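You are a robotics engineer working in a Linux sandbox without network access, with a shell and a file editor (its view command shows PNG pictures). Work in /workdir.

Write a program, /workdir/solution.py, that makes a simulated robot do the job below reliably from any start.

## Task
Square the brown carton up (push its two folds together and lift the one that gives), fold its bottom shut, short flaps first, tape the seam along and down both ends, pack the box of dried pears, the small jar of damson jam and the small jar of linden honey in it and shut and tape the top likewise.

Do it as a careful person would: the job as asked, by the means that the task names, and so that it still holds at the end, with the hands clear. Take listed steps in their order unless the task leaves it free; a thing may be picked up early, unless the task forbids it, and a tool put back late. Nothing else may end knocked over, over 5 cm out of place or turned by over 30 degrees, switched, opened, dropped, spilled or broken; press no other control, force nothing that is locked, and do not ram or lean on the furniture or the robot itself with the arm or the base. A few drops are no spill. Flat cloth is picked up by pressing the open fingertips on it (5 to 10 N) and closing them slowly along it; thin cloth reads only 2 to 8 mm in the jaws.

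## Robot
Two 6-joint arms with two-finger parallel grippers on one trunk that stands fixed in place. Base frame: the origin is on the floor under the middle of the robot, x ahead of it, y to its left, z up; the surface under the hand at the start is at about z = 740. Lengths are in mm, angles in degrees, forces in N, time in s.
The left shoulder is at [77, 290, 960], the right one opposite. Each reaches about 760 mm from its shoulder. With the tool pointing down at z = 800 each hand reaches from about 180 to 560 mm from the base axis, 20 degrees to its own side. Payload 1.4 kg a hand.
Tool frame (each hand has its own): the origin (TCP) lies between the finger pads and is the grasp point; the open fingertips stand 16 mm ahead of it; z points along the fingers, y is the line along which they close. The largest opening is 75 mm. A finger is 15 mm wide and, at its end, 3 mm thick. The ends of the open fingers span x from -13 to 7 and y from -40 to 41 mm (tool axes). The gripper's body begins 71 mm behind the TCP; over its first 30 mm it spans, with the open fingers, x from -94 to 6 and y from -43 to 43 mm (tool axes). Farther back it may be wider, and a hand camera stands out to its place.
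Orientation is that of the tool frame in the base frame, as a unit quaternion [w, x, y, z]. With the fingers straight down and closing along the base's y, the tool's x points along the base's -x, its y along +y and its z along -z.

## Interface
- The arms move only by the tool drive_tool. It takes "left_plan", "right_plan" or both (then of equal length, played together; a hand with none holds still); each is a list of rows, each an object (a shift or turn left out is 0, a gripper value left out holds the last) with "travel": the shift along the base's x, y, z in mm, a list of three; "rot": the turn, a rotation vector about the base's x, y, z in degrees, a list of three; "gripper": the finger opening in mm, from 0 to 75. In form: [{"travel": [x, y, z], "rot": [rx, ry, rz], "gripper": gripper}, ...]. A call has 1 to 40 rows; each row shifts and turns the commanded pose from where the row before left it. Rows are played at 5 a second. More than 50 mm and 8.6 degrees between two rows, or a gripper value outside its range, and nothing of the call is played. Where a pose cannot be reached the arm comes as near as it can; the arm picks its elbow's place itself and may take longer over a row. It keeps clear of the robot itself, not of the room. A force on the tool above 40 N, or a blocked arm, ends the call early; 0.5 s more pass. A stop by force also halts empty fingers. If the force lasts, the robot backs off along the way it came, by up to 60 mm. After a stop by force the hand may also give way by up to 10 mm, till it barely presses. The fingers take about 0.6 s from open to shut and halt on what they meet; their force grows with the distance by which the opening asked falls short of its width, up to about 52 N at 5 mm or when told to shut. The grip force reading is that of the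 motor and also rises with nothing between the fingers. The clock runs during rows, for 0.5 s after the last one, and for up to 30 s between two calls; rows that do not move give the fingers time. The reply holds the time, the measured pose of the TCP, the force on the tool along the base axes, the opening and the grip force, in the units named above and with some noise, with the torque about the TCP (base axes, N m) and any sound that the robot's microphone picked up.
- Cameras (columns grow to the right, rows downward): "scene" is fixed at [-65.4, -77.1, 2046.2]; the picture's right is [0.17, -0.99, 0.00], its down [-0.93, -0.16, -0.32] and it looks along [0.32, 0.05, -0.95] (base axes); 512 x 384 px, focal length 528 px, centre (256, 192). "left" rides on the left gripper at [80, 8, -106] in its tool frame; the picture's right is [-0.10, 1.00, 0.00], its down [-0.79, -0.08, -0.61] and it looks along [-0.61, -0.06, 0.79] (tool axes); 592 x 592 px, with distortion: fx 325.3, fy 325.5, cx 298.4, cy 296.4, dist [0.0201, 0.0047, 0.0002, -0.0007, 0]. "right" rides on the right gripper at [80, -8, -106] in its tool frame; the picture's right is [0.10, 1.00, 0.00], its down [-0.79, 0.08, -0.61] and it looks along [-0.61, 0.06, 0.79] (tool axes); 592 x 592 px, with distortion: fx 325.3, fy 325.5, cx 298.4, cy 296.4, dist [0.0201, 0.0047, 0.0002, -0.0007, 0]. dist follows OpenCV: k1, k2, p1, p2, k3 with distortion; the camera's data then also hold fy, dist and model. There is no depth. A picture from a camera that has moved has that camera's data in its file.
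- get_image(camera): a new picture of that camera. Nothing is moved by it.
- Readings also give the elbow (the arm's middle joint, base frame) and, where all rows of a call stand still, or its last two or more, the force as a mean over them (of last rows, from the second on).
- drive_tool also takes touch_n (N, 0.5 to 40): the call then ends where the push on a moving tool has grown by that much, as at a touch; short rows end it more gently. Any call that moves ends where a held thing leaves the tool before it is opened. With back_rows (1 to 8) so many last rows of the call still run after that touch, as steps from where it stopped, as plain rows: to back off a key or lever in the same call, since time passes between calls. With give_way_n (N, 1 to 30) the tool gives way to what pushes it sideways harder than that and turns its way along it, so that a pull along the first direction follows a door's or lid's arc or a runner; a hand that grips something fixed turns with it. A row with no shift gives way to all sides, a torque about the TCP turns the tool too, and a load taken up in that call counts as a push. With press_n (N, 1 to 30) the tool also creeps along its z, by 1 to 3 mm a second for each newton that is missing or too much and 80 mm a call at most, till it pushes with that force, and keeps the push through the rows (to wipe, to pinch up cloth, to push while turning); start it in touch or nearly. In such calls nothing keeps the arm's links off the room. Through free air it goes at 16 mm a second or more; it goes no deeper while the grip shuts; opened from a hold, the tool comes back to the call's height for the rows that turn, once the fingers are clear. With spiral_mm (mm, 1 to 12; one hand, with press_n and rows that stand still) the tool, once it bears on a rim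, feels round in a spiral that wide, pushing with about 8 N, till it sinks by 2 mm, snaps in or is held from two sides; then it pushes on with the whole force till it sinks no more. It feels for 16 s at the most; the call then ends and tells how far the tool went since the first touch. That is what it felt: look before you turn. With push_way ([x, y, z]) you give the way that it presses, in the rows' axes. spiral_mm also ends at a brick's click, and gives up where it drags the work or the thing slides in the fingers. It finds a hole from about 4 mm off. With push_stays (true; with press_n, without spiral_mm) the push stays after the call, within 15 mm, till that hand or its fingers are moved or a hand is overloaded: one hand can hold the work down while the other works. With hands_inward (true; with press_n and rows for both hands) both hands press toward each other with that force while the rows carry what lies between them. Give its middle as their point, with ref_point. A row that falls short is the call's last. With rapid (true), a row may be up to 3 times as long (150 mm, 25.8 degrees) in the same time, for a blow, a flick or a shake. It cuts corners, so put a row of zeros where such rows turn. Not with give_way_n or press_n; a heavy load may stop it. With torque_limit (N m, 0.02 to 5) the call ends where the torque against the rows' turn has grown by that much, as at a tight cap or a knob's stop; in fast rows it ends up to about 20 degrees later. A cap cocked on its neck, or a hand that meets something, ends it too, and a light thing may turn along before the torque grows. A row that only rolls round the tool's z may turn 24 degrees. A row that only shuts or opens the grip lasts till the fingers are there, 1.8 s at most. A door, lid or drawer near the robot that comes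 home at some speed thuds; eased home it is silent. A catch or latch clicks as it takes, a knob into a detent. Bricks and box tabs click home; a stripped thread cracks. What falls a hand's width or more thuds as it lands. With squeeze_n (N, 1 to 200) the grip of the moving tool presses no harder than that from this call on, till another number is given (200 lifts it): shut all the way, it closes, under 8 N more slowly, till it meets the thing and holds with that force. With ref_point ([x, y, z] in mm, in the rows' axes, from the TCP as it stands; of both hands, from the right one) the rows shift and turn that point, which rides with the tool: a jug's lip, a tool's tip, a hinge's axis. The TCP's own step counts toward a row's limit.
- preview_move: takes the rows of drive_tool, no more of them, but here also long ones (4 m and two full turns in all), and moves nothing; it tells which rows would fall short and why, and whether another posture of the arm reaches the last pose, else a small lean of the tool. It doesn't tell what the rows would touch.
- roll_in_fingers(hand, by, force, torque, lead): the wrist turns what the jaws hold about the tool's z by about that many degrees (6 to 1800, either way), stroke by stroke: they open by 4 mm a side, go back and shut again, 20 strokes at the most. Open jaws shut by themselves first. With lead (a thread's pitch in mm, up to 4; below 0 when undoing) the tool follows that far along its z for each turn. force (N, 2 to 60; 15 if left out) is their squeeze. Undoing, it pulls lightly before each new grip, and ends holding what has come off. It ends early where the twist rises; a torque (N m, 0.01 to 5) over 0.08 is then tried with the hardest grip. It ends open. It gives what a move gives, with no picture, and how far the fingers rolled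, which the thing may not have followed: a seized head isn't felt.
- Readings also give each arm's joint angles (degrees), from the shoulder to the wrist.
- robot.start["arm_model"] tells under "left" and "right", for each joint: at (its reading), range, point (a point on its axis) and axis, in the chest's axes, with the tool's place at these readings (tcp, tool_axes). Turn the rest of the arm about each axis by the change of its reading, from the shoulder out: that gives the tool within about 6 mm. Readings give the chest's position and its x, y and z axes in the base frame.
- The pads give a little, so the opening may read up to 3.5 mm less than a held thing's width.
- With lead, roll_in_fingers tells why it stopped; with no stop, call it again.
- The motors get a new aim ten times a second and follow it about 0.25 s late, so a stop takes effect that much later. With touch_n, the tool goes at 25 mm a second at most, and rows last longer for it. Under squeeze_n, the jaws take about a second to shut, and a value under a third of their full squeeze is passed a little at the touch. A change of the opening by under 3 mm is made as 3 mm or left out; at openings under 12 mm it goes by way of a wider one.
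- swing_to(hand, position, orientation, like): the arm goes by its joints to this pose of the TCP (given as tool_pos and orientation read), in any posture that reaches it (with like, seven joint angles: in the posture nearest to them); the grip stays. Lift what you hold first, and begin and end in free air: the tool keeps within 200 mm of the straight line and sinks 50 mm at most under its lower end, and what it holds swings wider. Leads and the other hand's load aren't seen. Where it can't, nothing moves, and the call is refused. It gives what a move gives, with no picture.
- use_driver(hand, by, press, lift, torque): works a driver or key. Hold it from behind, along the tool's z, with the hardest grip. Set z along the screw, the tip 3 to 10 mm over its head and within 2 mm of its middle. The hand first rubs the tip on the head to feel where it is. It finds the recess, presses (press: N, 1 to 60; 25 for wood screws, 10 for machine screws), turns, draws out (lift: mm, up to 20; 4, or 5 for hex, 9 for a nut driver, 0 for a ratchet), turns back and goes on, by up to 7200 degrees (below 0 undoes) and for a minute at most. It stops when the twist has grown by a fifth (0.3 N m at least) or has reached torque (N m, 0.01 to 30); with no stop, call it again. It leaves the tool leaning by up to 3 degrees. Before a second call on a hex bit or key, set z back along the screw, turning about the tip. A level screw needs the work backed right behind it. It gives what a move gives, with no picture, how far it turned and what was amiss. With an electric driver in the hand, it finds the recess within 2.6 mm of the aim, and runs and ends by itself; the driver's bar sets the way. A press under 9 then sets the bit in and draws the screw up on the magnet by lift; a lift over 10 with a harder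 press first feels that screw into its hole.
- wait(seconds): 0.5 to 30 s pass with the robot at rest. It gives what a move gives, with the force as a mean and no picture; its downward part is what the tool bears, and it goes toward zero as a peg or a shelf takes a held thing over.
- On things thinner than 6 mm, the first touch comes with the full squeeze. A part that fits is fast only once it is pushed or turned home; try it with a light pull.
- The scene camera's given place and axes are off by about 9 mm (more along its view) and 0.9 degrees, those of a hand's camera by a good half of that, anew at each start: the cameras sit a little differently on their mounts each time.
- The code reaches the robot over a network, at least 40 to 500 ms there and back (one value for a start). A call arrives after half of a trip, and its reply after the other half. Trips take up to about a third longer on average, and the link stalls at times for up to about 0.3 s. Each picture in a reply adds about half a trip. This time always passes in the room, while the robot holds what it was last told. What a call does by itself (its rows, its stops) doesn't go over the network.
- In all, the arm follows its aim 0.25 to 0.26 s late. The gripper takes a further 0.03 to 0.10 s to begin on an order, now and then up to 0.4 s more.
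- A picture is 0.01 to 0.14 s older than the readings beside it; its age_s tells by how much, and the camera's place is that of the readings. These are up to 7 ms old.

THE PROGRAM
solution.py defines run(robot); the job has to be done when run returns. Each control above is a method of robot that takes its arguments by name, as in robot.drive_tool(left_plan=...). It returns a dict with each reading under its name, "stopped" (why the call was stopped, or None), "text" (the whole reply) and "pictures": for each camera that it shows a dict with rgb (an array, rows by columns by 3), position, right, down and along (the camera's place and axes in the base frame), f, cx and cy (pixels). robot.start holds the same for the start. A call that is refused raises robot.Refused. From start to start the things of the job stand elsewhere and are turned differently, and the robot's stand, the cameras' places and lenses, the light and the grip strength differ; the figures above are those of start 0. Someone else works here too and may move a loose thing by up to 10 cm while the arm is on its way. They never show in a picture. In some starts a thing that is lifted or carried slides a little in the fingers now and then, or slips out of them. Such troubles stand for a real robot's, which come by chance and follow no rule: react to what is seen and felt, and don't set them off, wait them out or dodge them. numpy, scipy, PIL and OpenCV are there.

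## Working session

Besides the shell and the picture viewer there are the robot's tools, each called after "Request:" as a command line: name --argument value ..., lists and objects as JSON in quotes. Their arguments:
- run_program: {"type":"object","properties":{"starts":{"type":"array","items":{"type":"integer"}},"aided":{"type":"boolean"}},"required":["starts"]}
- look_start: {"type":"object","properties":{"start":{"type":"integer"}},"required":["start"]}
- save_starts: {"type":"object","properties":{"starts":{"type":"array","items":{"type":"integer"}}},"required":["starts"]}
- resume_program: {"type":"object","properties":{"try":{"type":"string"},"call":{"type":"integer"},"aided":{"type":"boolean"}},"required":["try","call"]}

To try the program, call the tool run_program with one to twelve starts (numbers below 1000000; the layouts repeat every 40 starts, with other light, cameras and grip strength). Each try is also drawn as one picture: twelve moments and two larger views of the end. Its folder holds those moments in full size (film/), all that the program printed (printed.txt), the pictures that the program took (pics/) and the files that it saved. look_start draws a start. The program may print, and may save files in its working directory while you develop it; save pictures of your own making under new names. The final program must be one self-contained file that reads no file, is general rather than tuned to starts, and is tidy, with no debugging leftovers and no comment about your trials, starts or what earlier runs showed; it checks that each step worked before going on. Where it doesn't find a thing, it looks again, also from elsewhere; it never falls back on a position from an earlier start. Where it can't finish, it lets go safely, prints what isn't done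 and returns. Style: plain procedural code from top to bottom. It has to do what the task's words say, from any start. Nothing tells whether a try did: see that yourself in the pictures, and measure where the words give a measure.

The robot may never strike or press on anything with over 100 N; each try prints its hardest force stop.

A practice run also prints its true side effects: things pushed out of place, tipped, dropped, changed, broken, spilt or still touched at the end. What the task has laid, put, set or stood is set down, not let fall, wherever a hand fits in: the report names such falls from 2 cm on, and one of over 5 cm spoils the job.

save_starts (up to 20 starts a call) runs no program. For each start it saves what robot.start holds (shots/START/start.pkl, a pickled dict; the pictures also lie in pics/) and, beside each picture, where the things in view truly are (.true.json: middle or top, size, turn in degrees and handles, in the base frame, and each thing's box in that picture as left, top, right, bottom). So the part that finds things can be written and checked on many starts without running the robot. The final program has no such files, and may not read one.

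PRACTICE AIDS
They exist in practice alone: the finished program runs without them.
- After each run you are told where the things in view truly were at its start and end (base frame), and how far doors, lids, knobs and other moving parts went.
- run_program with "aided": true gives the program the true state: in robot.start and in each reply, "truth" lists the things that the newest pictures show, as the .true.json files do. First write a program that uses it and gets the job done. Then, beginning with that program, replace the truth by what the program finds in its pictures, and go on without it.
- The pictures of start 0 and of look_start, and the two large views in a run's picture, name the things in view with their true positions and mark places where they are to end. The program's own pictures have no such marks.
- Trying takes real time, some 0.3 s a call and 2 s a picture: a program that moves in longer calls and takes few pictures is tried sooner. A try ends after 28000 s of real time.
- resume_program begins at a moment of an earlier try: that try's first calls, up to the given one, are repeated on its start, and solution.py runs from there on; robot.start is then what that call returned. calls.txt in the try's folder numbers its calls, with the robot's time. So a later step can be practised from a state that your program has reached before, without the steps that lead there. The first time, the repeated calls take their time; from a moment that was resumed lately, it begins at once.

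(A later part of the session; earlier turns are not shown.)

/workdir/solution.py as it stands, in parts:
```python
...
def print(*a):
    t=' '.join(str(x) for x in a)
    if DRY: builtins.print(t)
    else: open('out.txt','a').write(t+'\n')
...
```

```bash
cd /workdir && ls && cat dev/kin.py && cat dev/move.py
```

```text
dev
mk.sh
o.sh
pics
runs
shots
solution.py
start0
sv.sh
tmp
zv.sh
import re

import numpy as np
import cv2
from scipy.spatial.transform import Rotation as Rot

UP = np.array([0.0, 0.0, 1.0])
SIDE = {"left": 1.0, "right": -1.0}
JOINT_LOW = np.array([-148.0, -88.0, 2.0, -88.0, 2.0, -118.0])
JOINT_HIGH = np.array([173.0, 118.0, 175.0, 88.0, 178.0, 118.0])


def vec(*a):
    return np.array(a, float)


def unit(v):
    v = np.asarray(v, float)
    return v / np.linalg.norm(v)


def turn(axis, deg):
    return Rot.from_rotvec(unit(axis) * np.radians(deg)).as_matrix()


def frame(z, x):
    """Tool axes with z as given and x as near as possible to the given x."""
    z = unit(z)
    x = unit(np.asarray(x, float) - z * np.dot(x, z))
    return np.column_stack([x, np.cross(z, x), z])


def joints_for(hand, p, R):
    """Joint angles for a tool pose; the elbow's angle is below 14 where the pose is out of reach."""
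    s = SIDE[hand]
    w = p - R @ vec(44, 0, 166.25) - vec(60, 300 * s, 960)
    a = np.arctan2(w[1], w[0])
    local = turn(UP, -np.degrees(a)) @ R
    z = local[:, 2]
    yaw = np.arcsin(np.clip(z[1], -1, 1))
    pitch = np.arctan2(-z[2], z[0])
    r = np.hypot(w[0], w[1]) - 20 - 74 * np.cos(pitch)
    h = w[2] + 74 * np.sin(pitch)
    d = np.hypot(r, h)
    bend = np.arccos(np.clip((d * d - 264 ** 2 - 252.24 ** 2) / (2 * 264 * 252.24), -1, 1))
    q2 = 90 - np.degrees(np.arctan2(h, r) + np.arctan2(252.24 * np.sin(bend), 264 + 252.24 * np.cos(bend)))
    q3 = np.degrees(bend) + 13.76
    q4 = np.degrees(pitch) - q2 - q3 + 90
    y = turn(UP, -np.degrees(yaw)) @ turn((0, 1, 0), -np.degrees(pitch)) @ local[:, 1]
    roll = np.degrees(np.arctan2(y[2], y[1]))
    return vec(-s * np.degrees(a), q2, q3 - max(0.0, d - 516.24), q4, 90 + s * np.degrees(yaw), -s * roll)


def pose_for(hand, q):
    """Tool pose at these joint angles."""
    s = SIDE[hand]
    base = turn(UP, -s * q[0])
    upper = base @ turn((0, 1, 0), q[1])
    fore = upper @ turn((0, 1, 0), q[2] - 90)
    wrist = fore @ turn((0, 1, 0), q[3])
    R = wrist @ turn(UP, s * (q[4] - 90)) @ turn((1, 0, 0), -s * q[5]) @ turn((0, 1, 0), 90)
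    p = (vec(60, 300 * s, 960) + base @ vec(20, 0, 0) + upper @ vec(0, 0, 264) + fore @ vec(245, 0, 60)
         + wrist @ vec(74, 0, 0) + R @ vec(44, 0, 166.25))
    return p, R


LAG = np.array([0.35, 1.2, 0.85, 0.8, 0.8, 0.8])
STIFF = np.array([80.0, 80.0, 80.0, 10.0, 10.0, 10.0])
ARM = {"left": {}, "right": {}}


class Trouble(Exception):
    """A step did not work."""


def note(reply):
    for hand, arm in ARM.items():
        w, x, y, z = reply[hand + "_orientation"]
        arm["p"] = vec(*reply[hand + "_tool_pos"])
        arm["R"] = Rot.from_quat([x, y, z, w]).as_matrix()
        arm["q"] = np.delete(vec(*reply[hand + "_joint angles"]), 2)
        arm["gap"] = reply[hand + "_opening"]
        arm["force"] = vec(*reply[hand + "_wrist_force"])


def reset_aim(hand):
    arm = ARM[hand]
    arm["aim"] = (arm["p"], arm["R"])
    arm["goal"] = at(arm["p"], arm["R"])
    arm["way"] = np.zeros(6)
    arm["bias"] = np.zeros(6)


def at(p, R, grip=None, push=(0, 0, 0), spot=(0, 0, 0)):
    """A waypoint: the tool's point `spot` is at p and exerts the force `push`."""
    spot = np.asarray(spot, float)
    return {"p": np.asarray(p, float) - R @ spot, "R": R, "grip": grip, "push": np.asarray(push, float), "spot": spot}


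def between(a, b, t):
    R = Rot.from_rotvec(t * Rot.from_matrix(b["R"] @ a["R"].T).as_rotvec()).as_matrix() @ a["R"]
    spot = b["spot"]
    p = (1 - t) * (a["p"] + a["R"] @ spot) + t * (b["p"] + b["R"] @ spot)
    return at(p, R, b["grip"], (1 - t) * a["push"] + t * b["push"], spot)


def swing(hand, w, start=None):
    """Waypoints that lead to w with all joints turning evenly."""
    start = start or ARM[hand]["goal"]
    a, b = joints_for(hand, start["p"], start["R"]), joints_for(hand, w["p"], w["R"])
    n = int(np.abs(b - a).max() / 15) + 1
    return [at(*pose_for(hand, a + (b - a) * i / n), w["grip"]) for i in range(1, n)] + [w]


def levers(hand, q, spot):
    """How far the tool's point moves, in mm for a degree of each joint."""
    poses = [pose_for(hand, q + d) for d in np.vstack([np.zeros(6), 0.01 * np.eye(6)])]
    points = np.array([p + R @ spot for p, R in poses])
    return (points[1:] - points[0]) / 0.01


def wind_up(hand, q, w):
    """How far the soft joints have to be led for the waypoint's push."""
    torque = np.zeros(6)
    if w["push"].any():
        torque += levers(hand, q, w["spot"]) @ w["push"]
    if ARM[hand].get("load"):
        weight, middle = ARM[hand]["load"]
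        torque += levers(hand, q, middle) @ UP * weight
    return np.degrees(np.degrees(torque / 1000) / STIFF)


def play(robot, aims):
    """Drive through the aims (place, axes, opening); a thing that slides out of the jaws is left to the caller."""
    done, count = 0, len(next(iter(aims.values())))
    while done < count:
        plans, ends = {h: [] for h in aims}, []
        while done < count:
            shifts = {h: a[done][0] - ARM[h]["aim"][0] for h, a in aims.items()}
            turns = {h: np.degrees(Rot.from_matrix(a[done][1] @ ARM[h]["aim"][1].T).as_rotvec()) for h, a in aims.items()}
            n = 1 + int(max(max(np.linalg.norm(shifts[h]) / 49, np.linalg.norm(turns[h]) / 8.5) for h in aims))
            if len(ends) + n > 40:
                break
            for h, a in aims.items():
                row = {"travel": (shifts[h] / n).tolist(), "rot": (turns[h] / n).tolist()}
                if a[done][2] is not None:
                    row["gripper"] = float(a[done][2])
                plans[h] += [row] * n
                ARM[h]["aim"] = a[done][:2]
            ends += [done] * n
            done += 1
        reply = robot.drive_tool(**{h + "_plan": rows for h, rows in plans.items()})
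        note(reply)
        if reply["stopped"]:
            for h in aims:
                ARM[h]["aim"] = (ARM[h]["p"], ARM[h]["R"])
            row = re.search(r"row (\d+).*left the tool", reply["stopped"])
            if not row:
                for h in aims:
                    reset_aim(h)
                raise Trouble("a move was stopped: %s" % reply["stopped"])
            done = ends[min(int(row.group(1)), len(ends)) - 1]
    return reply


def go(robot, left=None, right=None, speed=150, spin=30, free=False):
    """Play the waypoints of one or both hands, leading each joint by its friction's lag."""
    paths = {h: [w] if isinstance(w, dict) else list(w) for h, w in (("left", left), ("right", right)) if w is not None}
    count = max(len(p) for p in paths.values())
    paths = {h: [ARM[h]["goal"]] + p + p[-1:] * (count - len(p)) for h, p in paths.items()}
    steps = {h: [] for h in paths}
    for k in range(count):
        n = 1
        for path in paths.values():
            a, b = path[k], path[k + 1]
            angle = np.degrees(Rot.from_matrix(b["R"] @ a["R"].T).magnitude())
            n = max(n, np.linalg.norm(b["p"] - a["p"]) * 5 / speed, angle * 5 / spin, np.linalg.norm(b["push"] - a["push"]) / 2)
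        n = int(np.ceil(n - 1e-6))
        for h, path in paths.items():
            steps[h] += [between(path[k], path[k + 1], (i + 1) / n) for i in range(n)]
    aims, moved = {}, {}
    for h in paths:
        arm = ARM[h]
        last = joints_for(h, arm["goal"]["p"], arm["goal"]["R"])
        aims[h], run_on, way = [arm["aim"]], np.zeros(6), arm["way"]
        for w in steps[h]:
            q = joints_for(h, w["p"], w["R"])
            if np.any(q < JOINT_LOW + vec(0, 0, 14, -1, 0, 0)) or np.any(q > JOINT_HIGH + 1):
                raise Trouble("the %s hand cannot reach %s (joints %s)" % (h, w["p"].round(), q.round()))
            way = np.clip(way + (q - last) / 0.15, -1, 1)
            run_on = np.where((q - last) * run_on < 0, 0, run_on) + q - last
            led = q + LAG * way + arm["bias"] + wind_up(h, q, w)
            aims[h].append(pose_for(h, np.clip(led, JOINT_LOW + vec(1, 1, 18, 1, 1, 1), JOINT_HIGH - 1)))
            last = q
        moved[h] = (way, np.abs(run_on) > 1, last)
    reply = play(robot, {h: [aim + (w["grip"],) for aim, w in zip(aims[h][1:], steps[h])] for h in paths})
    for h, (way, ran, q) in moved.items():
        arm = ARM[h]
        arm.update(goal=dict(paths[h][-1], grip=None), way=way)
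        if free:
            arm["bias"] = arm["bias"] + np.where(ran, 0.8 * (q - arm["q"]), 0)
    return reply


def grip(robot, hand, opening, squeeze=200):
    note(robot.drive_tool(**{hand + "_plan": [{"gripper": float(opening)}] * 3}, squeeze_n=squeeze))
    return ARM[hand]["gap"]
```

```bash
cd /workdir && cat dev/dbg.py && cat dev/x2.py && cat mk.sh o.sh sv.sh zv.sh && cat tmp/util.py && ls runs
```

```text
import os,time,pickle,sys,traceback
np.set_printoptions(precision=1,suppress=True,linewidth=170)
TR={};DRY=False;TIP=vec(0,0,16);X=vec(1,0,0);Y=vec(0,1,0)
class Spy:
    def __init__(s,robot):
        s.r=robot;s.start=robot.start;s.Refused=robot.Refused;s.n=0;s.last=robot.start;s.log=[];s.k=0
        s.upd(robot.start)
    def upd(s,r):
        if 'truth' in r:
            for t in TR.values(): t['old']=True
            for t in r['truth']: TR[t['name'].replace('brown carton ','')]=t
    def __getattr__(s,name):
        def f(**kw):
            r=getattr(s.r,name)(**kw);s.n+=1;s.upd(r)
            if 'time_s' in r:
                s.last=r
                extra=[l for l in r['text'].split('\n') if not l.startswith(('left_','right_','chest','time_s','truth')) and 'joints allow' not in l]
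                if extra: print('   !',s.n,' | '.join(extra)[:260])
            s.log.append((name,kw,{k:v for k,v in r.items() if k not in('pictures',)}))
            return r
        return f
def tr():
    o=[]
    for n,t in TR.items():
        if t.get('old'): continue
        if n=='brown carton': o.insert(0,'C%s y%d t%s'%([int(x) for x in t['centre']],t['yaw'],t.get('tilt')))
        elif 'now' in t: o.append(''.join(w[0] for w in n.replace('back','K').split()[:2])+'%d'%t['now'])
    return ' '.join(sorted(o,key=lambda s:(s[0]!='C',s[1],s[0])))
def snap(robot,label,cams=('scene',)):
    for c in cams:
        g=robot.get_image(camera=c)
        robot.k+=1
        cv2.imwrite('s%02d_%s_%s.png'%(robot.k,label,c[0]),g['pictures'][c]['rgb'][:,:,::-1])
    print(robot.n,label,tr())
def st(h):
    a=ARM[h];return '%s p%s e%s F%s g%.0f'%(h[0],a['p'].round(),(a['p']-a['goal']['p']).round(),a['force'].round(),a['gap'])
def mark(robot,name,**kw):
    kw['TR']=TR;pickle.dump((ARM,kw,robot.n),open('mark_%s.pkl'%name,'wb'));print('MARK',name,'call',robot.n)
def restore(robot,path):
    a,kw,n=pickle.load(open('/workdir/runs/'+path,'rb'));ARM.update(a);robot.n=n;note(robot.start);TR.update(kw.pop('TR',{}));return kw
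import builtins
OUT=[]
def print(*a):
    t=' '.join(str(x) for x in a)
    if DRY: builtins.print(t)
    else: open('out.txt','a').write(t+'\n')
def run(robot):
    robot=Spy(robot)
    if 'time_s' in robot.start:
        note(robot.start)
        for h in ARM: reset_aim(h)
    try: main(robot)
    except Exception: print(' '.join('line %d'%f.lineno for f in traceback.extract_tb(sys.exc_info()[2])),repr(sys.exc_info()[1]))
    pickle.dump(robot.log,open('log.pkl','wb'))
def tool(az,el,roll): return turn(UP,az)@turn(Y,el)@turn(X,roll)@turn(Y,90)
def standing(sign=1):
    t=TR['brown carton'];W=turn(UP,t['yaw']);c=vec(*t['centre'])+sign*72*W[:,1];c[2]=0;return [c,W]
def main(robot):
    rng=np.random.default_rng(3);D=[]
    for i in range(26):
        W={}
        for h,s in SIDE.items():
            while True:
                w=at((rng.uniform(280,520),s*rng.uniform(170,400),rng.uniform(900,1080)),tool(-s*rng.uniform(-20,80),rng.uniform(15,95),rng.uniform(-120,120)),75)
                q=joints_for(h,w['p'],w['R'])
                if np.any(q<JOINT_LOW+vec(8,8,35,8,12,8)) or np.any(q>JOINT_HIGH-8): continue
                path=swing(h,w)
                pts=np.array([p['p']+p['R']@o for p in path for o in (TIP,vec(110,0,-110),vec(-100,0,-60),vec(-44,0,-200))])
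                if (pts[:,1]*s).min()>(30 if i==0 else 80) and pts[:,2].min()>850 and pts[:,0].max()<570: break
            W[h]=path
        go(robot,**W,speed=250,spin=45)
        for h in SIDE:
            g=robot.get_image(camera=h);D.append((h,dict(ARM[h]),g['pictures'][h],g.get('truth')))
    pickle.dump(D,open('cal.pkl','wb'))
cd /workdir; cat dev/kin.py dev/move.py dev/dbg.py "$@" > solution.py; python3 dev/dry.py
cd /workdir; cat $(ls -td runs/* | head -1)/out.txt
# montage of the snaps of the latest (or given) run:  sv.sh cols scale [run] [glob]
cd /workdir; rm -f tmp/m.png; d=${3:-$(ls -td runs/* | head -1)}; python3 tmp/mont.py tmp/m.png ${1:-3} ${2:-1} $d/${4:-s[0-9]*}.png
# zoomed montage of scene snaps: zv.sh x0 y0 x1 y1 zoom cols [glob] [run]
cd /workdir; d=${8:-$(ls -td runs/* | head -1)}; python3 - "$@" <<P
import cv2,numpy as np,glob,sys
x0,y0,x1,y1=map(int,sys.argv[1:5]);z=float(sys.argv[5]);c=int(sys.argv[6])
ims=[]
for f in sorted(glob.glob('$d/${7:-s*_s}.png')):
    i=cv2.resize(cv2.imread(f)[y0:y1,x0:x1],None,fx=z,fy=z,interpolation=cv2.INTER_CUBIC);i=(255*(i/255.)**0.7).astype('uint8')
    cv2.putText(i,f.split('/')[-1][:-4],(3,14),0,0.5,(0,255,255),1);ims.append(i)
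ims+=[ims[0]*0]*(-len(ims)%c)
cv2.imwrite('tmp/m.png',np.vstack([np.hstack(ims[i:i+c]) for i in range(0,len(ims),c)]))
P
import json,cv2,numpy as np,pickle,glob,sys
sys.path.insert(0,'/workdir/dev'); sys.path.insert(0,'/workdir/tmp')
from mont import mont
np.set_printoptions(precision=1,suppress=True,linewidth=160)
def loadpic(f):
    c=json.load(open(f.replace('.png','.json')))
    c={k:(np.array(v) if isinstance(v,list) else v) for k,v in c.items()}
    c['rgb']=cv2.imread(f)[:,:,::-1].copy();return c
def proj(c,P):
    P=np.asarray(P,float);d=P-c['position']
    z=d@c['along'];x=d@c['right']/z;y=d@c['down']/z
    if 'dist' in c:
        k1,k2,p1,p2,k3=c['dist'];r=x*x+y*y;g=1+k1*r+k2*r*r+k3*r**3
        x,y=x*g+2*p1*x*y+p2*(r+2*x*x),y*g+p1*(r+2*y*y)+2*p2*x*y
    return np.stack([c['cx']+c['f']*x,c['cy']+c.get('fy',c['f'])*y],-1)
def rect(c,o,u,v,ur,vr,s=3,grid=10):
    a=np.arange(ur[0],ur[1],1/s);b=np.arange(vr[1],vr[0],-1/s)
    A,B=np.meshgrid(a,b);P=np.array(o)+A[...,None]*np.array(u)+B[...,None]*np.array(v)
    m=proj(c,P).astype(np.float32);im=cv2.remap(c['rgb'][:,:,::-1].copy(),m[...,0],m[...,1],cv2.INTER_CUBIC)
    if grid:
        ov=im.copy()
        for g in range(int(np.ceil(ur[0]/grid))*grid,ur[1],grid):
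            x=int((g-ur[0])*s);cv2.line(ov,(x,0),(x,im.shape[0]),(255,255,0) if g%50 else (255,0,0),1)
            if g%50==0: cv2.putText(im,str(g),(x,12),0,0.45,(0,0,0),1);cv2.putText(ov,str(g),(x,12),0,0.45,(0,0,0),1)
        for g in range(int(np.ceil(vr[0]/grid))*grid,vr[1],grid):
            y=int((vr[1]-g)*s);cv2.line(ov,(0,y),(im.shape[1],y),(255,255,0) if g%50 else (255,0,0),1)
            if g%50==0: cv2.putText(im,str(g),(0,y),0,0.45,(0,0,0),1);cv2.putText(ov,str(g),(0,y),0,0.45,(0,0,0),1)
        im=cv2.addWeighted(im,0.7,ov,0.3,0)
    return im
003_start0
004_start0
005_start1
005_start24
006_start1
007_start1
008_start1
009_start1
010_start1
011_start1
012_start1
013_start1
014_start1
015_start1
016_start1
017_start1
018_start1
019_start1
020_start1
021_start1
022_start1
023_start1
024_start1
025_start1
026_start1
027_start1
028_start1
029_start1
030_start1
031_start1
032_start1
033_start1
034_start1
035_start1
036_start1
037_start1
038_start1
039_start1
040_start1
041_start1
042_start1
043_start1
043_start24
043_start41
```

```bash
cd /workdir && python3 -c "
import pickle,numpy as np,cv2
for s in (1,24,41):
    D=pickle.load(open(f'runs/043_start{s}/cal.pkl','rb'))
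    print(len(D),{k:(v if k!='rgb' else v.shape) for k,v in D[0][2].items()})
    if s==24:
        ims=[cv2.resize(d[2]['rgb'][:,:,::-1],(222,222),interpolation=cv2.INTER_AREA) for d in D[:48]]
        cv2.imwrite('tmp/m.png',np.vstack([np.hstack(ims[i:i+8]) for i in range(0,48,8)]))
print(D[0][3])
"; for r in 014 022 023 037; do echo "--- $r"; sed -n '/^def main/,$p' runs/${r}_start1/solution.py; done
```

```text
52 {'position': array([ 190.5,  291.8, 1015.9]), 'right': array([ 0.5505,  0.8205, -0.1543]), 'down': array([-0.1378,  0.2717,  0.9525]), 'along': array([ 0.8234, -0.5031,  0.2627]), 'f': 325.3, 'cx': 298.4, 'cy': 296.4, 'fy': 325.5, 'dist': array([ 0.0201,  0.0047,  0.0002, -0.0007,  0.    ]), 'model': 'radial', 'age_s': 0.049, 'rgb': (592, 592, 3)}
52 {'position': array([ 189.2,  292. , 1014.7]), 'right': array([ 0.555 ,  0.8167, -0.1582]), 'down': array([-0.1331,  0.275 ,  0.9522]), 'along': array([ 0.8212, -0.5074,  0.2613]), 'f': 325.3, 'cx': 298.4, 'cy': 296.4, 'fy': 325.5, 'dist': array([ 0.0201,  0.0047,  0.0002, -0.0007,  0.    ]), 'model': 'radial', 'age_s': 0.112, 'rgb': (592, 592, 3)}
52 {'position': array([ 188.5,  292.6, 1013. ]), 'right': array([ 0.558 ,  0.8157, -0.1521]), 'down': array([-0.1339,  0.2694,  0.9537]), 'along': array([ 0.8189, -0.5118,  0.2595]), 'f': 325.3, 'cx': 298.4, 'cy': 296.4, 'fy': 325.5, 'dist': array([ 0.0201,  0.0047,  0.0002, -0.0007,  0.    ]), 'model': 'radial', 'age_s': 0.031, 'rgb': (592, 592, 3)}
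[{'name': 'brown carton', 'centre': [446.0, -31.0, 742.0], 'size': [200.0, 101.0, 4.0], 'yaw': -75.0, 'tilt': 0, 'foot_top_z': [740.0, 743.0], 'old': True}, {'name': 'box of dried pears', 'centre': [648.0, 197.0, 770.0], 'size': [100.0, 45.0, 60.0], 'yaw': -98.0, 'tilt': 0, 'foot_top_z': [740.0, 800.0], 'old': True}, {'name': 'brown carton inside', 'top': [403.0, -43.0, 813.0], 'size': [188.0, 128.0], 'yaw': -75.0, 'old': True}, {'name': 'small jar of damson jam', 'centre': [620.0, 29.0, 776.0], 'size': [54.0, 54.0, 72.0], 'yaw': 70.0, 'tilt': 0, 'foot_top_z': [740.0, 812.0], 'old': True}, {'name': 'small jar of linden honey', 'centre': [533.0, 219.0, 776.0], 'size': [54.0, 54.0, 72.0], 'yaw': -125.0, 'tilt': 0, 'foot_top_z': [740.0, 812.0], 'old': True}, {'name': 'brown carton back bottom flap', 'centre': [399.0, -189.0, 751.0], 'handles': [[381.0, -227.0, 751.0]], 'moves': 'turns', 'axis': [0.26, -0.97, 0.0], 'pivot': [434.0, -180.0, 751.0], 'now': 0.0, 'shut_open': [90.0, 0.0], 'old': True}, {'name': 'brown carton back wall', 'centre': [483.0, -166.0, 751.0], 'moves': 'turns', 'axis': [-0.97, -0.26, 0.0], 'pivot': [509.0, -263.0, 749.0], 'now': 178.0, 'shut_open': [90.0, 0.0], 'old': True}, {'name': 'brown carton front bottom flap', 'centre': [363.0, -54.0, 742.0], 'handles': [[328.0, -30.0, 742.0]], 'moves': 'turns', 'axis': [-0.26, 0.97, 0.0], 'pivot': [397.0, -45.0, 742.0], 'now': 0.0, 'shut_open': [90.0, 0.0], 'old': True}, {'name': 'brown carton left bottom flap', 'centre': [359.0, -24.0, 748.0], 'handles': [[338.0, -52.0, 749.0]], 'moves': 'turns', 'axis': [0.26, -0.96, 0.03], 'pivot': [393.0, -14.0, 748.0], 'now': 0.0, 'shut_open': [90.0, 0.0], 'old': True}, {'name': 'brown carton back top flap', 'centre': [566.0, -144.0, 751.0], 'handles': [[592.0, -137.0, 751.0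]], 'moves': 'turns', 'axis': [-0.26, 0.97, 0.0], 'pivot': [531.0, -153.0, 751.0], 'now': 0.0, 'shut_open': [90.0, 0.0], 'old': True}, {'name': 'brown carton left wall', 'centre': [438.0, -2.0, 748.0], 'moves': 'turns', 'axis': [-0.97, -0.26, 0.0], 'pivot': [456.0, -70.0, 749.0], 'now': 2.0, 'shut_open': [90.0, 0.0], 'old': True}, {'name': 'brown carton front top flap', 'centre': [529.0, -9.0, 742.0], 'handles': [[556.0, -2.0, 742.0]], 'moves': 'turns', 'axis': [0.26, -0.97, 0.0], 'pivot': [495.0, -18.0, 742.0], 'now': 0.0, 'shut_open': [90.0, 0.0], 'old': True}, {'name': 'brown carton left top flap', 'centre': [518.0, 19.0, 748.0], 'handles': [[544.0, 26.0, 748.0]], 'moves': 'turns', 'axis': [-0.26, 0.96, -0.03], 'pivot': [483.0, 10.0, 748.0], 'now': 0.0, 'shut_open': [90.0, 0.0], 'old': True}, {'name': 'red tape gun', 'centre': [542.0, -528.0, 769.0], 'size': [307.0, 125.0, 58.0], 'yaw': 32.0, 'tilt': 0, 'foot_top_z': [740.0, 798.0], 'handles': [[471.0, -592.0, 769.0]], 'old': True}]
--- 014
def main(robot):
    k=restore(robot,'013_start1/mark_a.pkl');A=k['A'];a=k['a'];b=np.cross(UP,a);B=A+200*a
    L=frame(a-0.65*UP,-b);R=lambda t:frame(a*np.tan(np.radians(10))-UP+0.15*b,-b)
    C=lambda t,r=142:B+r*(a*np.cos(np.radians(t))+UP*np.sin(np.radians(t)))
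    def to(F,t,r=142):
        go(robot,left=at(A-3*a+2*UP,L,spot=TIP,push=-UP+F*a),right=at(C(t,r),R(t),spot=TIP,push=F*unit(A-C(t))),speed=40);print(t,st('right'),tr()[:24],tr()[-14:])
    for F,t in [(2,110),(2,120),(2,130)]: to(F,t)
    robot.wait(seconds=5)
    snap(robot,'sq',('left','right','scene'))
    for t in (110,90,75,60,45,30,15):
        to(0,t,143)
        if TR['left wall']['now']>t+15: break
    robot.wait(seconds=10)
    snap(robot,'free',('left','right','scene'))
    mark(robot,'a',A=A,a=a)
--- 022
def main(robot):
    k=restore(robot,'014_start1/mark_a.pkl');A=k['A'];a=k['a']
    L=ARM['left']['goal']['R'];D=frame((0.2,0,-1),-X)
    P=lambda t:turn(Y,t)@frame(X,-Y)
    def mv(*w,**kw):
        go(robot,right=list(w),**kw);print(st('right'),tr())
    go(robot,left=[at(A-40*a+10*UP,L,spot=TIP),at(A-40*a+130*UP,L,spot=TIP),at((380,250,950),D)],right=[at((400,-200,960),D),at((270,-23,925),P(35),70,spot=TIP)],free=True)
    mv(at((280,-23,890),P(35),spot=TIP),at((308,-23,885),P(35),spot=TIP),speed=60)
    grip(robot,'right',0,30);print(st('right'),tr())
    arc=lambda t,x:vec(x,-23,740)+turn(Y,t)@vec(-222,0,146)
    mv(at(arc(15,525),P(35),spot=TIP),at(arc(30,500),P(40),spot=TIP),speed=60)
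    mv(at(arc(45,430),P(50),spot=TIP),at(arc(56,390)+5*UP,P(55),spot=TIP),at(arc(56,370)+5*UP,P(55),spot=TIP),speed=60)
    mv(at(arc(56,370)-3*UP,P(55),spot=TIP),at(arc(70,370)-3*UP,P(62),spot=TIP),speed=60)
    mv(at(arc(80,370)-3*UP,P(66),spot=TIP),at(arc(88,370)-3*UP,P(66),14,spot=TIP),speed=60)
    grip(robot,'right',40)
    mv(at((480,-23,1020),P(50),spot=TIP),speed=60)
    snap(robot,'stand');assert DRY or TR['brown carton']['tilt']>80
    for n,t in TR.items():
        if 'pivot' in t: print(n,t['centre'],t['pivot'])
    mark(robot,'a')
--- 023
def main(robot):
    k=restore(robot,'022_start1/mark_a.pkl')
    def both(*ps,**kw):
        go(robot,left=[p['left'] for p in ps],right=[p['right'] for p in ps],**kw);print(st('left'),st('right'),tr())
    c=vec(435,-19.5,0);W=turn(UP,-4)
    def fold(t,r=55):
        o={}
        for h,s in SIDE.items():
            R=W@frame((0.4,-s*0.5,-0.8),-X)
            o[h]=at(c+W@(vec(-20,s*100,908)+turn(X,s*t)@vec(0,s*6,r)),R,0,spot=TIP)
        return o
    go(robot,right=at((440,-150,1030),ARM['right']['goal']['R'],0,spot=TIP))
    both(fold(-40,80),fold(-15),free=True)
    both(fold(15),fold(45),speed=40)
    both(fold(70),fold(95),speed=40)
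    both(fold(60),fold(30),speed=40)
    both(fold(60),fold(90),fold(105),fold(125),speed=40)
    snap(robot,'short')
    both(fold(90),fold(60),fold(30,80),speed=40)
    snap(robot,'short',('right',))
    mark(robot,'a')
    def lng(t,r=55,y=0):
        o={}
        for h,s in SIDE.items():
            R=W@frame((0.4,-s*0.6,-0.7),-X)
            o[h]=at(c+W@(vec(s*70,s*y,912)+turn(Y,-s*t)@vec(s*10,0,r)),R,0,spot=TIP)
        return o
    both(fold(0,110),lng(-20,110,60),lng(-25,60),free=True)
    both(lng(15),lng(45),speed=40)
    both(lng(70,50,5),lng(95,45,10),speed=40)
    snap(robot,'long')
    both(lng(60),lng(20,90,40),speed=40)
    snap(robot,'long',('scene','right'))
    mark(robot,'b')
--- 037
def main(robot):
    k=restore(robot,'036_start1/mark_b.pkl')
    K=[vec(418,-68,0),turn(UP,-48)]
    def mv(**kw):
        go(robot,**kw);print(st('left'),st('right'),tr())
    P=lambda x,y,z:K[0]+K[1]@vec(x,y,z)
    H=912
    Rn=K[1]@tool(110,38,0);Ln=K[1]@tool(-40,42,0)
    def lng(side,R,t,r=52,f=0,s=-15,out=6,extra=0):
        T=K[1]@turn(X,side*t);return at(P(s,side*70,H)+T@vec(0,side*out,r),R,0,spot=TIP,push=-f*side*T@Y+extra*K[1]@Y)
    mv(right=lng(-1,Rn,45,out=25,s=10),left=lng(1,Ln,20,s=-60,out=25))
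    mv(right=[lng(-1,Rn,60,s=10,f=1,r=48),lng(-1,Rn,90,s=10,f=9,r=45)],speed=40)
    for t,f in((30,3),(45,6),(65,6),(90,7)):
        mv(left=lng(1,Ln,t,s=-60,f=f),right=lng(-1,Rn,90,s=10,f=9,r=45,extra=0.7*f*np.cos(np.radians(t))),speed=40)
    robot.wait(seconds=6)
    mv(left=[lng(1,Ln,70,s=-60),lng(1,Ln,45,s=-60,out=30)],right=[lng(-1,Rn,70,s=10,r=48),lng(-1,Rn,45,out=30,s=10)],speed=40)
    if not DRY: K[:]=standing()
    mark(robot,'f',K=K)
    def G(c,yaw,kind,z,tilt,g=None,u0=-60):
        u,v,w=turn(UP,yaw).T
        return at(c+u0*u-18*v+UP*z,frame(u*np.tan(np.radians(tilt))-w,kind*u),g,spot=TIP)
    c=vec(541,-528,0);c2=vec(440,-430,0)
    Lh=K[1]@tool(0,40,0)
    mv(right=[at((380,-300,1000),tool(0,60,0),50),G(c,32,-1,850,20),G(c,32,-1,800,20)],left=at(P(-60,0,980),Lh,60,spot=TIP),free=True)
    mv(right=G(c,32,-1,748,20),left=[at(P(-60,0,945),Lh,60,spot=TIP),at(P(-60,0,918),Lh,45,spot=TIP,push=-9*UP)],speed=40)
    grip(robot,'right',0)
    ARM['right']['load']=(3.8,ARM['right']['R'].T@(c+769*UP-ARM['right']['p']))
    mv(right=[G(c,32,-1,765,20),G(c2,50,-1,765,20)],speed=60)
    ARM['right']['load']=None
    mv(right=G(c2,50,-1,748,20),speed=30)
    grip(robot,'right',55)
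    go(robot,right=G(c2,50,-1,850,20))
    snap(robot,'gun',('right',));print(TR['red tape gun'])
    if not DRY: t=TR['red tape gun'];c2=vec(*t['centre'][:2],0);yaw=t['yaw']
    else: yaw=50
    w=G(c2,yaw,1,850,10)
    mv(right=swing('right',w)+[G(c2,yaw,1,800,10)],free=True,spin=40)
    mv(right=G(c2,yaw,1,747,10),speed=40)
    grip(robot,'right',0);print(st('right'))
    snap(robot,'g2',('right',));print(TR['red tape gun'])
    g=turn(UP,yaw);u,v,_=g.T;c2=c2+769*UP;A=ARM['right']
    Rg=A['R'].T@g;roller=A['R'].T@(c2+141.5*u-50.5*v-A['p'])
    A['load']=(3.8,A['R'].T@(c2+10*u-A['p']))
    mv(right=G(c2-769*UP,yaw,1,920,10),speed=80);print(TR['red tape gun'])
    mark(robot,'g',K=K,Rg=Rg,roller=roller)
    U=lambda t:K[1]@turn(Y,t)@turn(X,90)@Rg.T
    w=at(P(170,0,900),U(100),spot=roller)
    path=swing('right',at(P(260,-30,930),U(100),spot=roller))+[w]
    print('line ',[(p['p']+p['R']@roller).round() for p in path])
    mv(right=path,free=True);print(TR['red tape gun'])
    snap(robot,'up',('scene','left'))
    mark(robot,'u',K=K,Rg=Rg,roller=roller)
```

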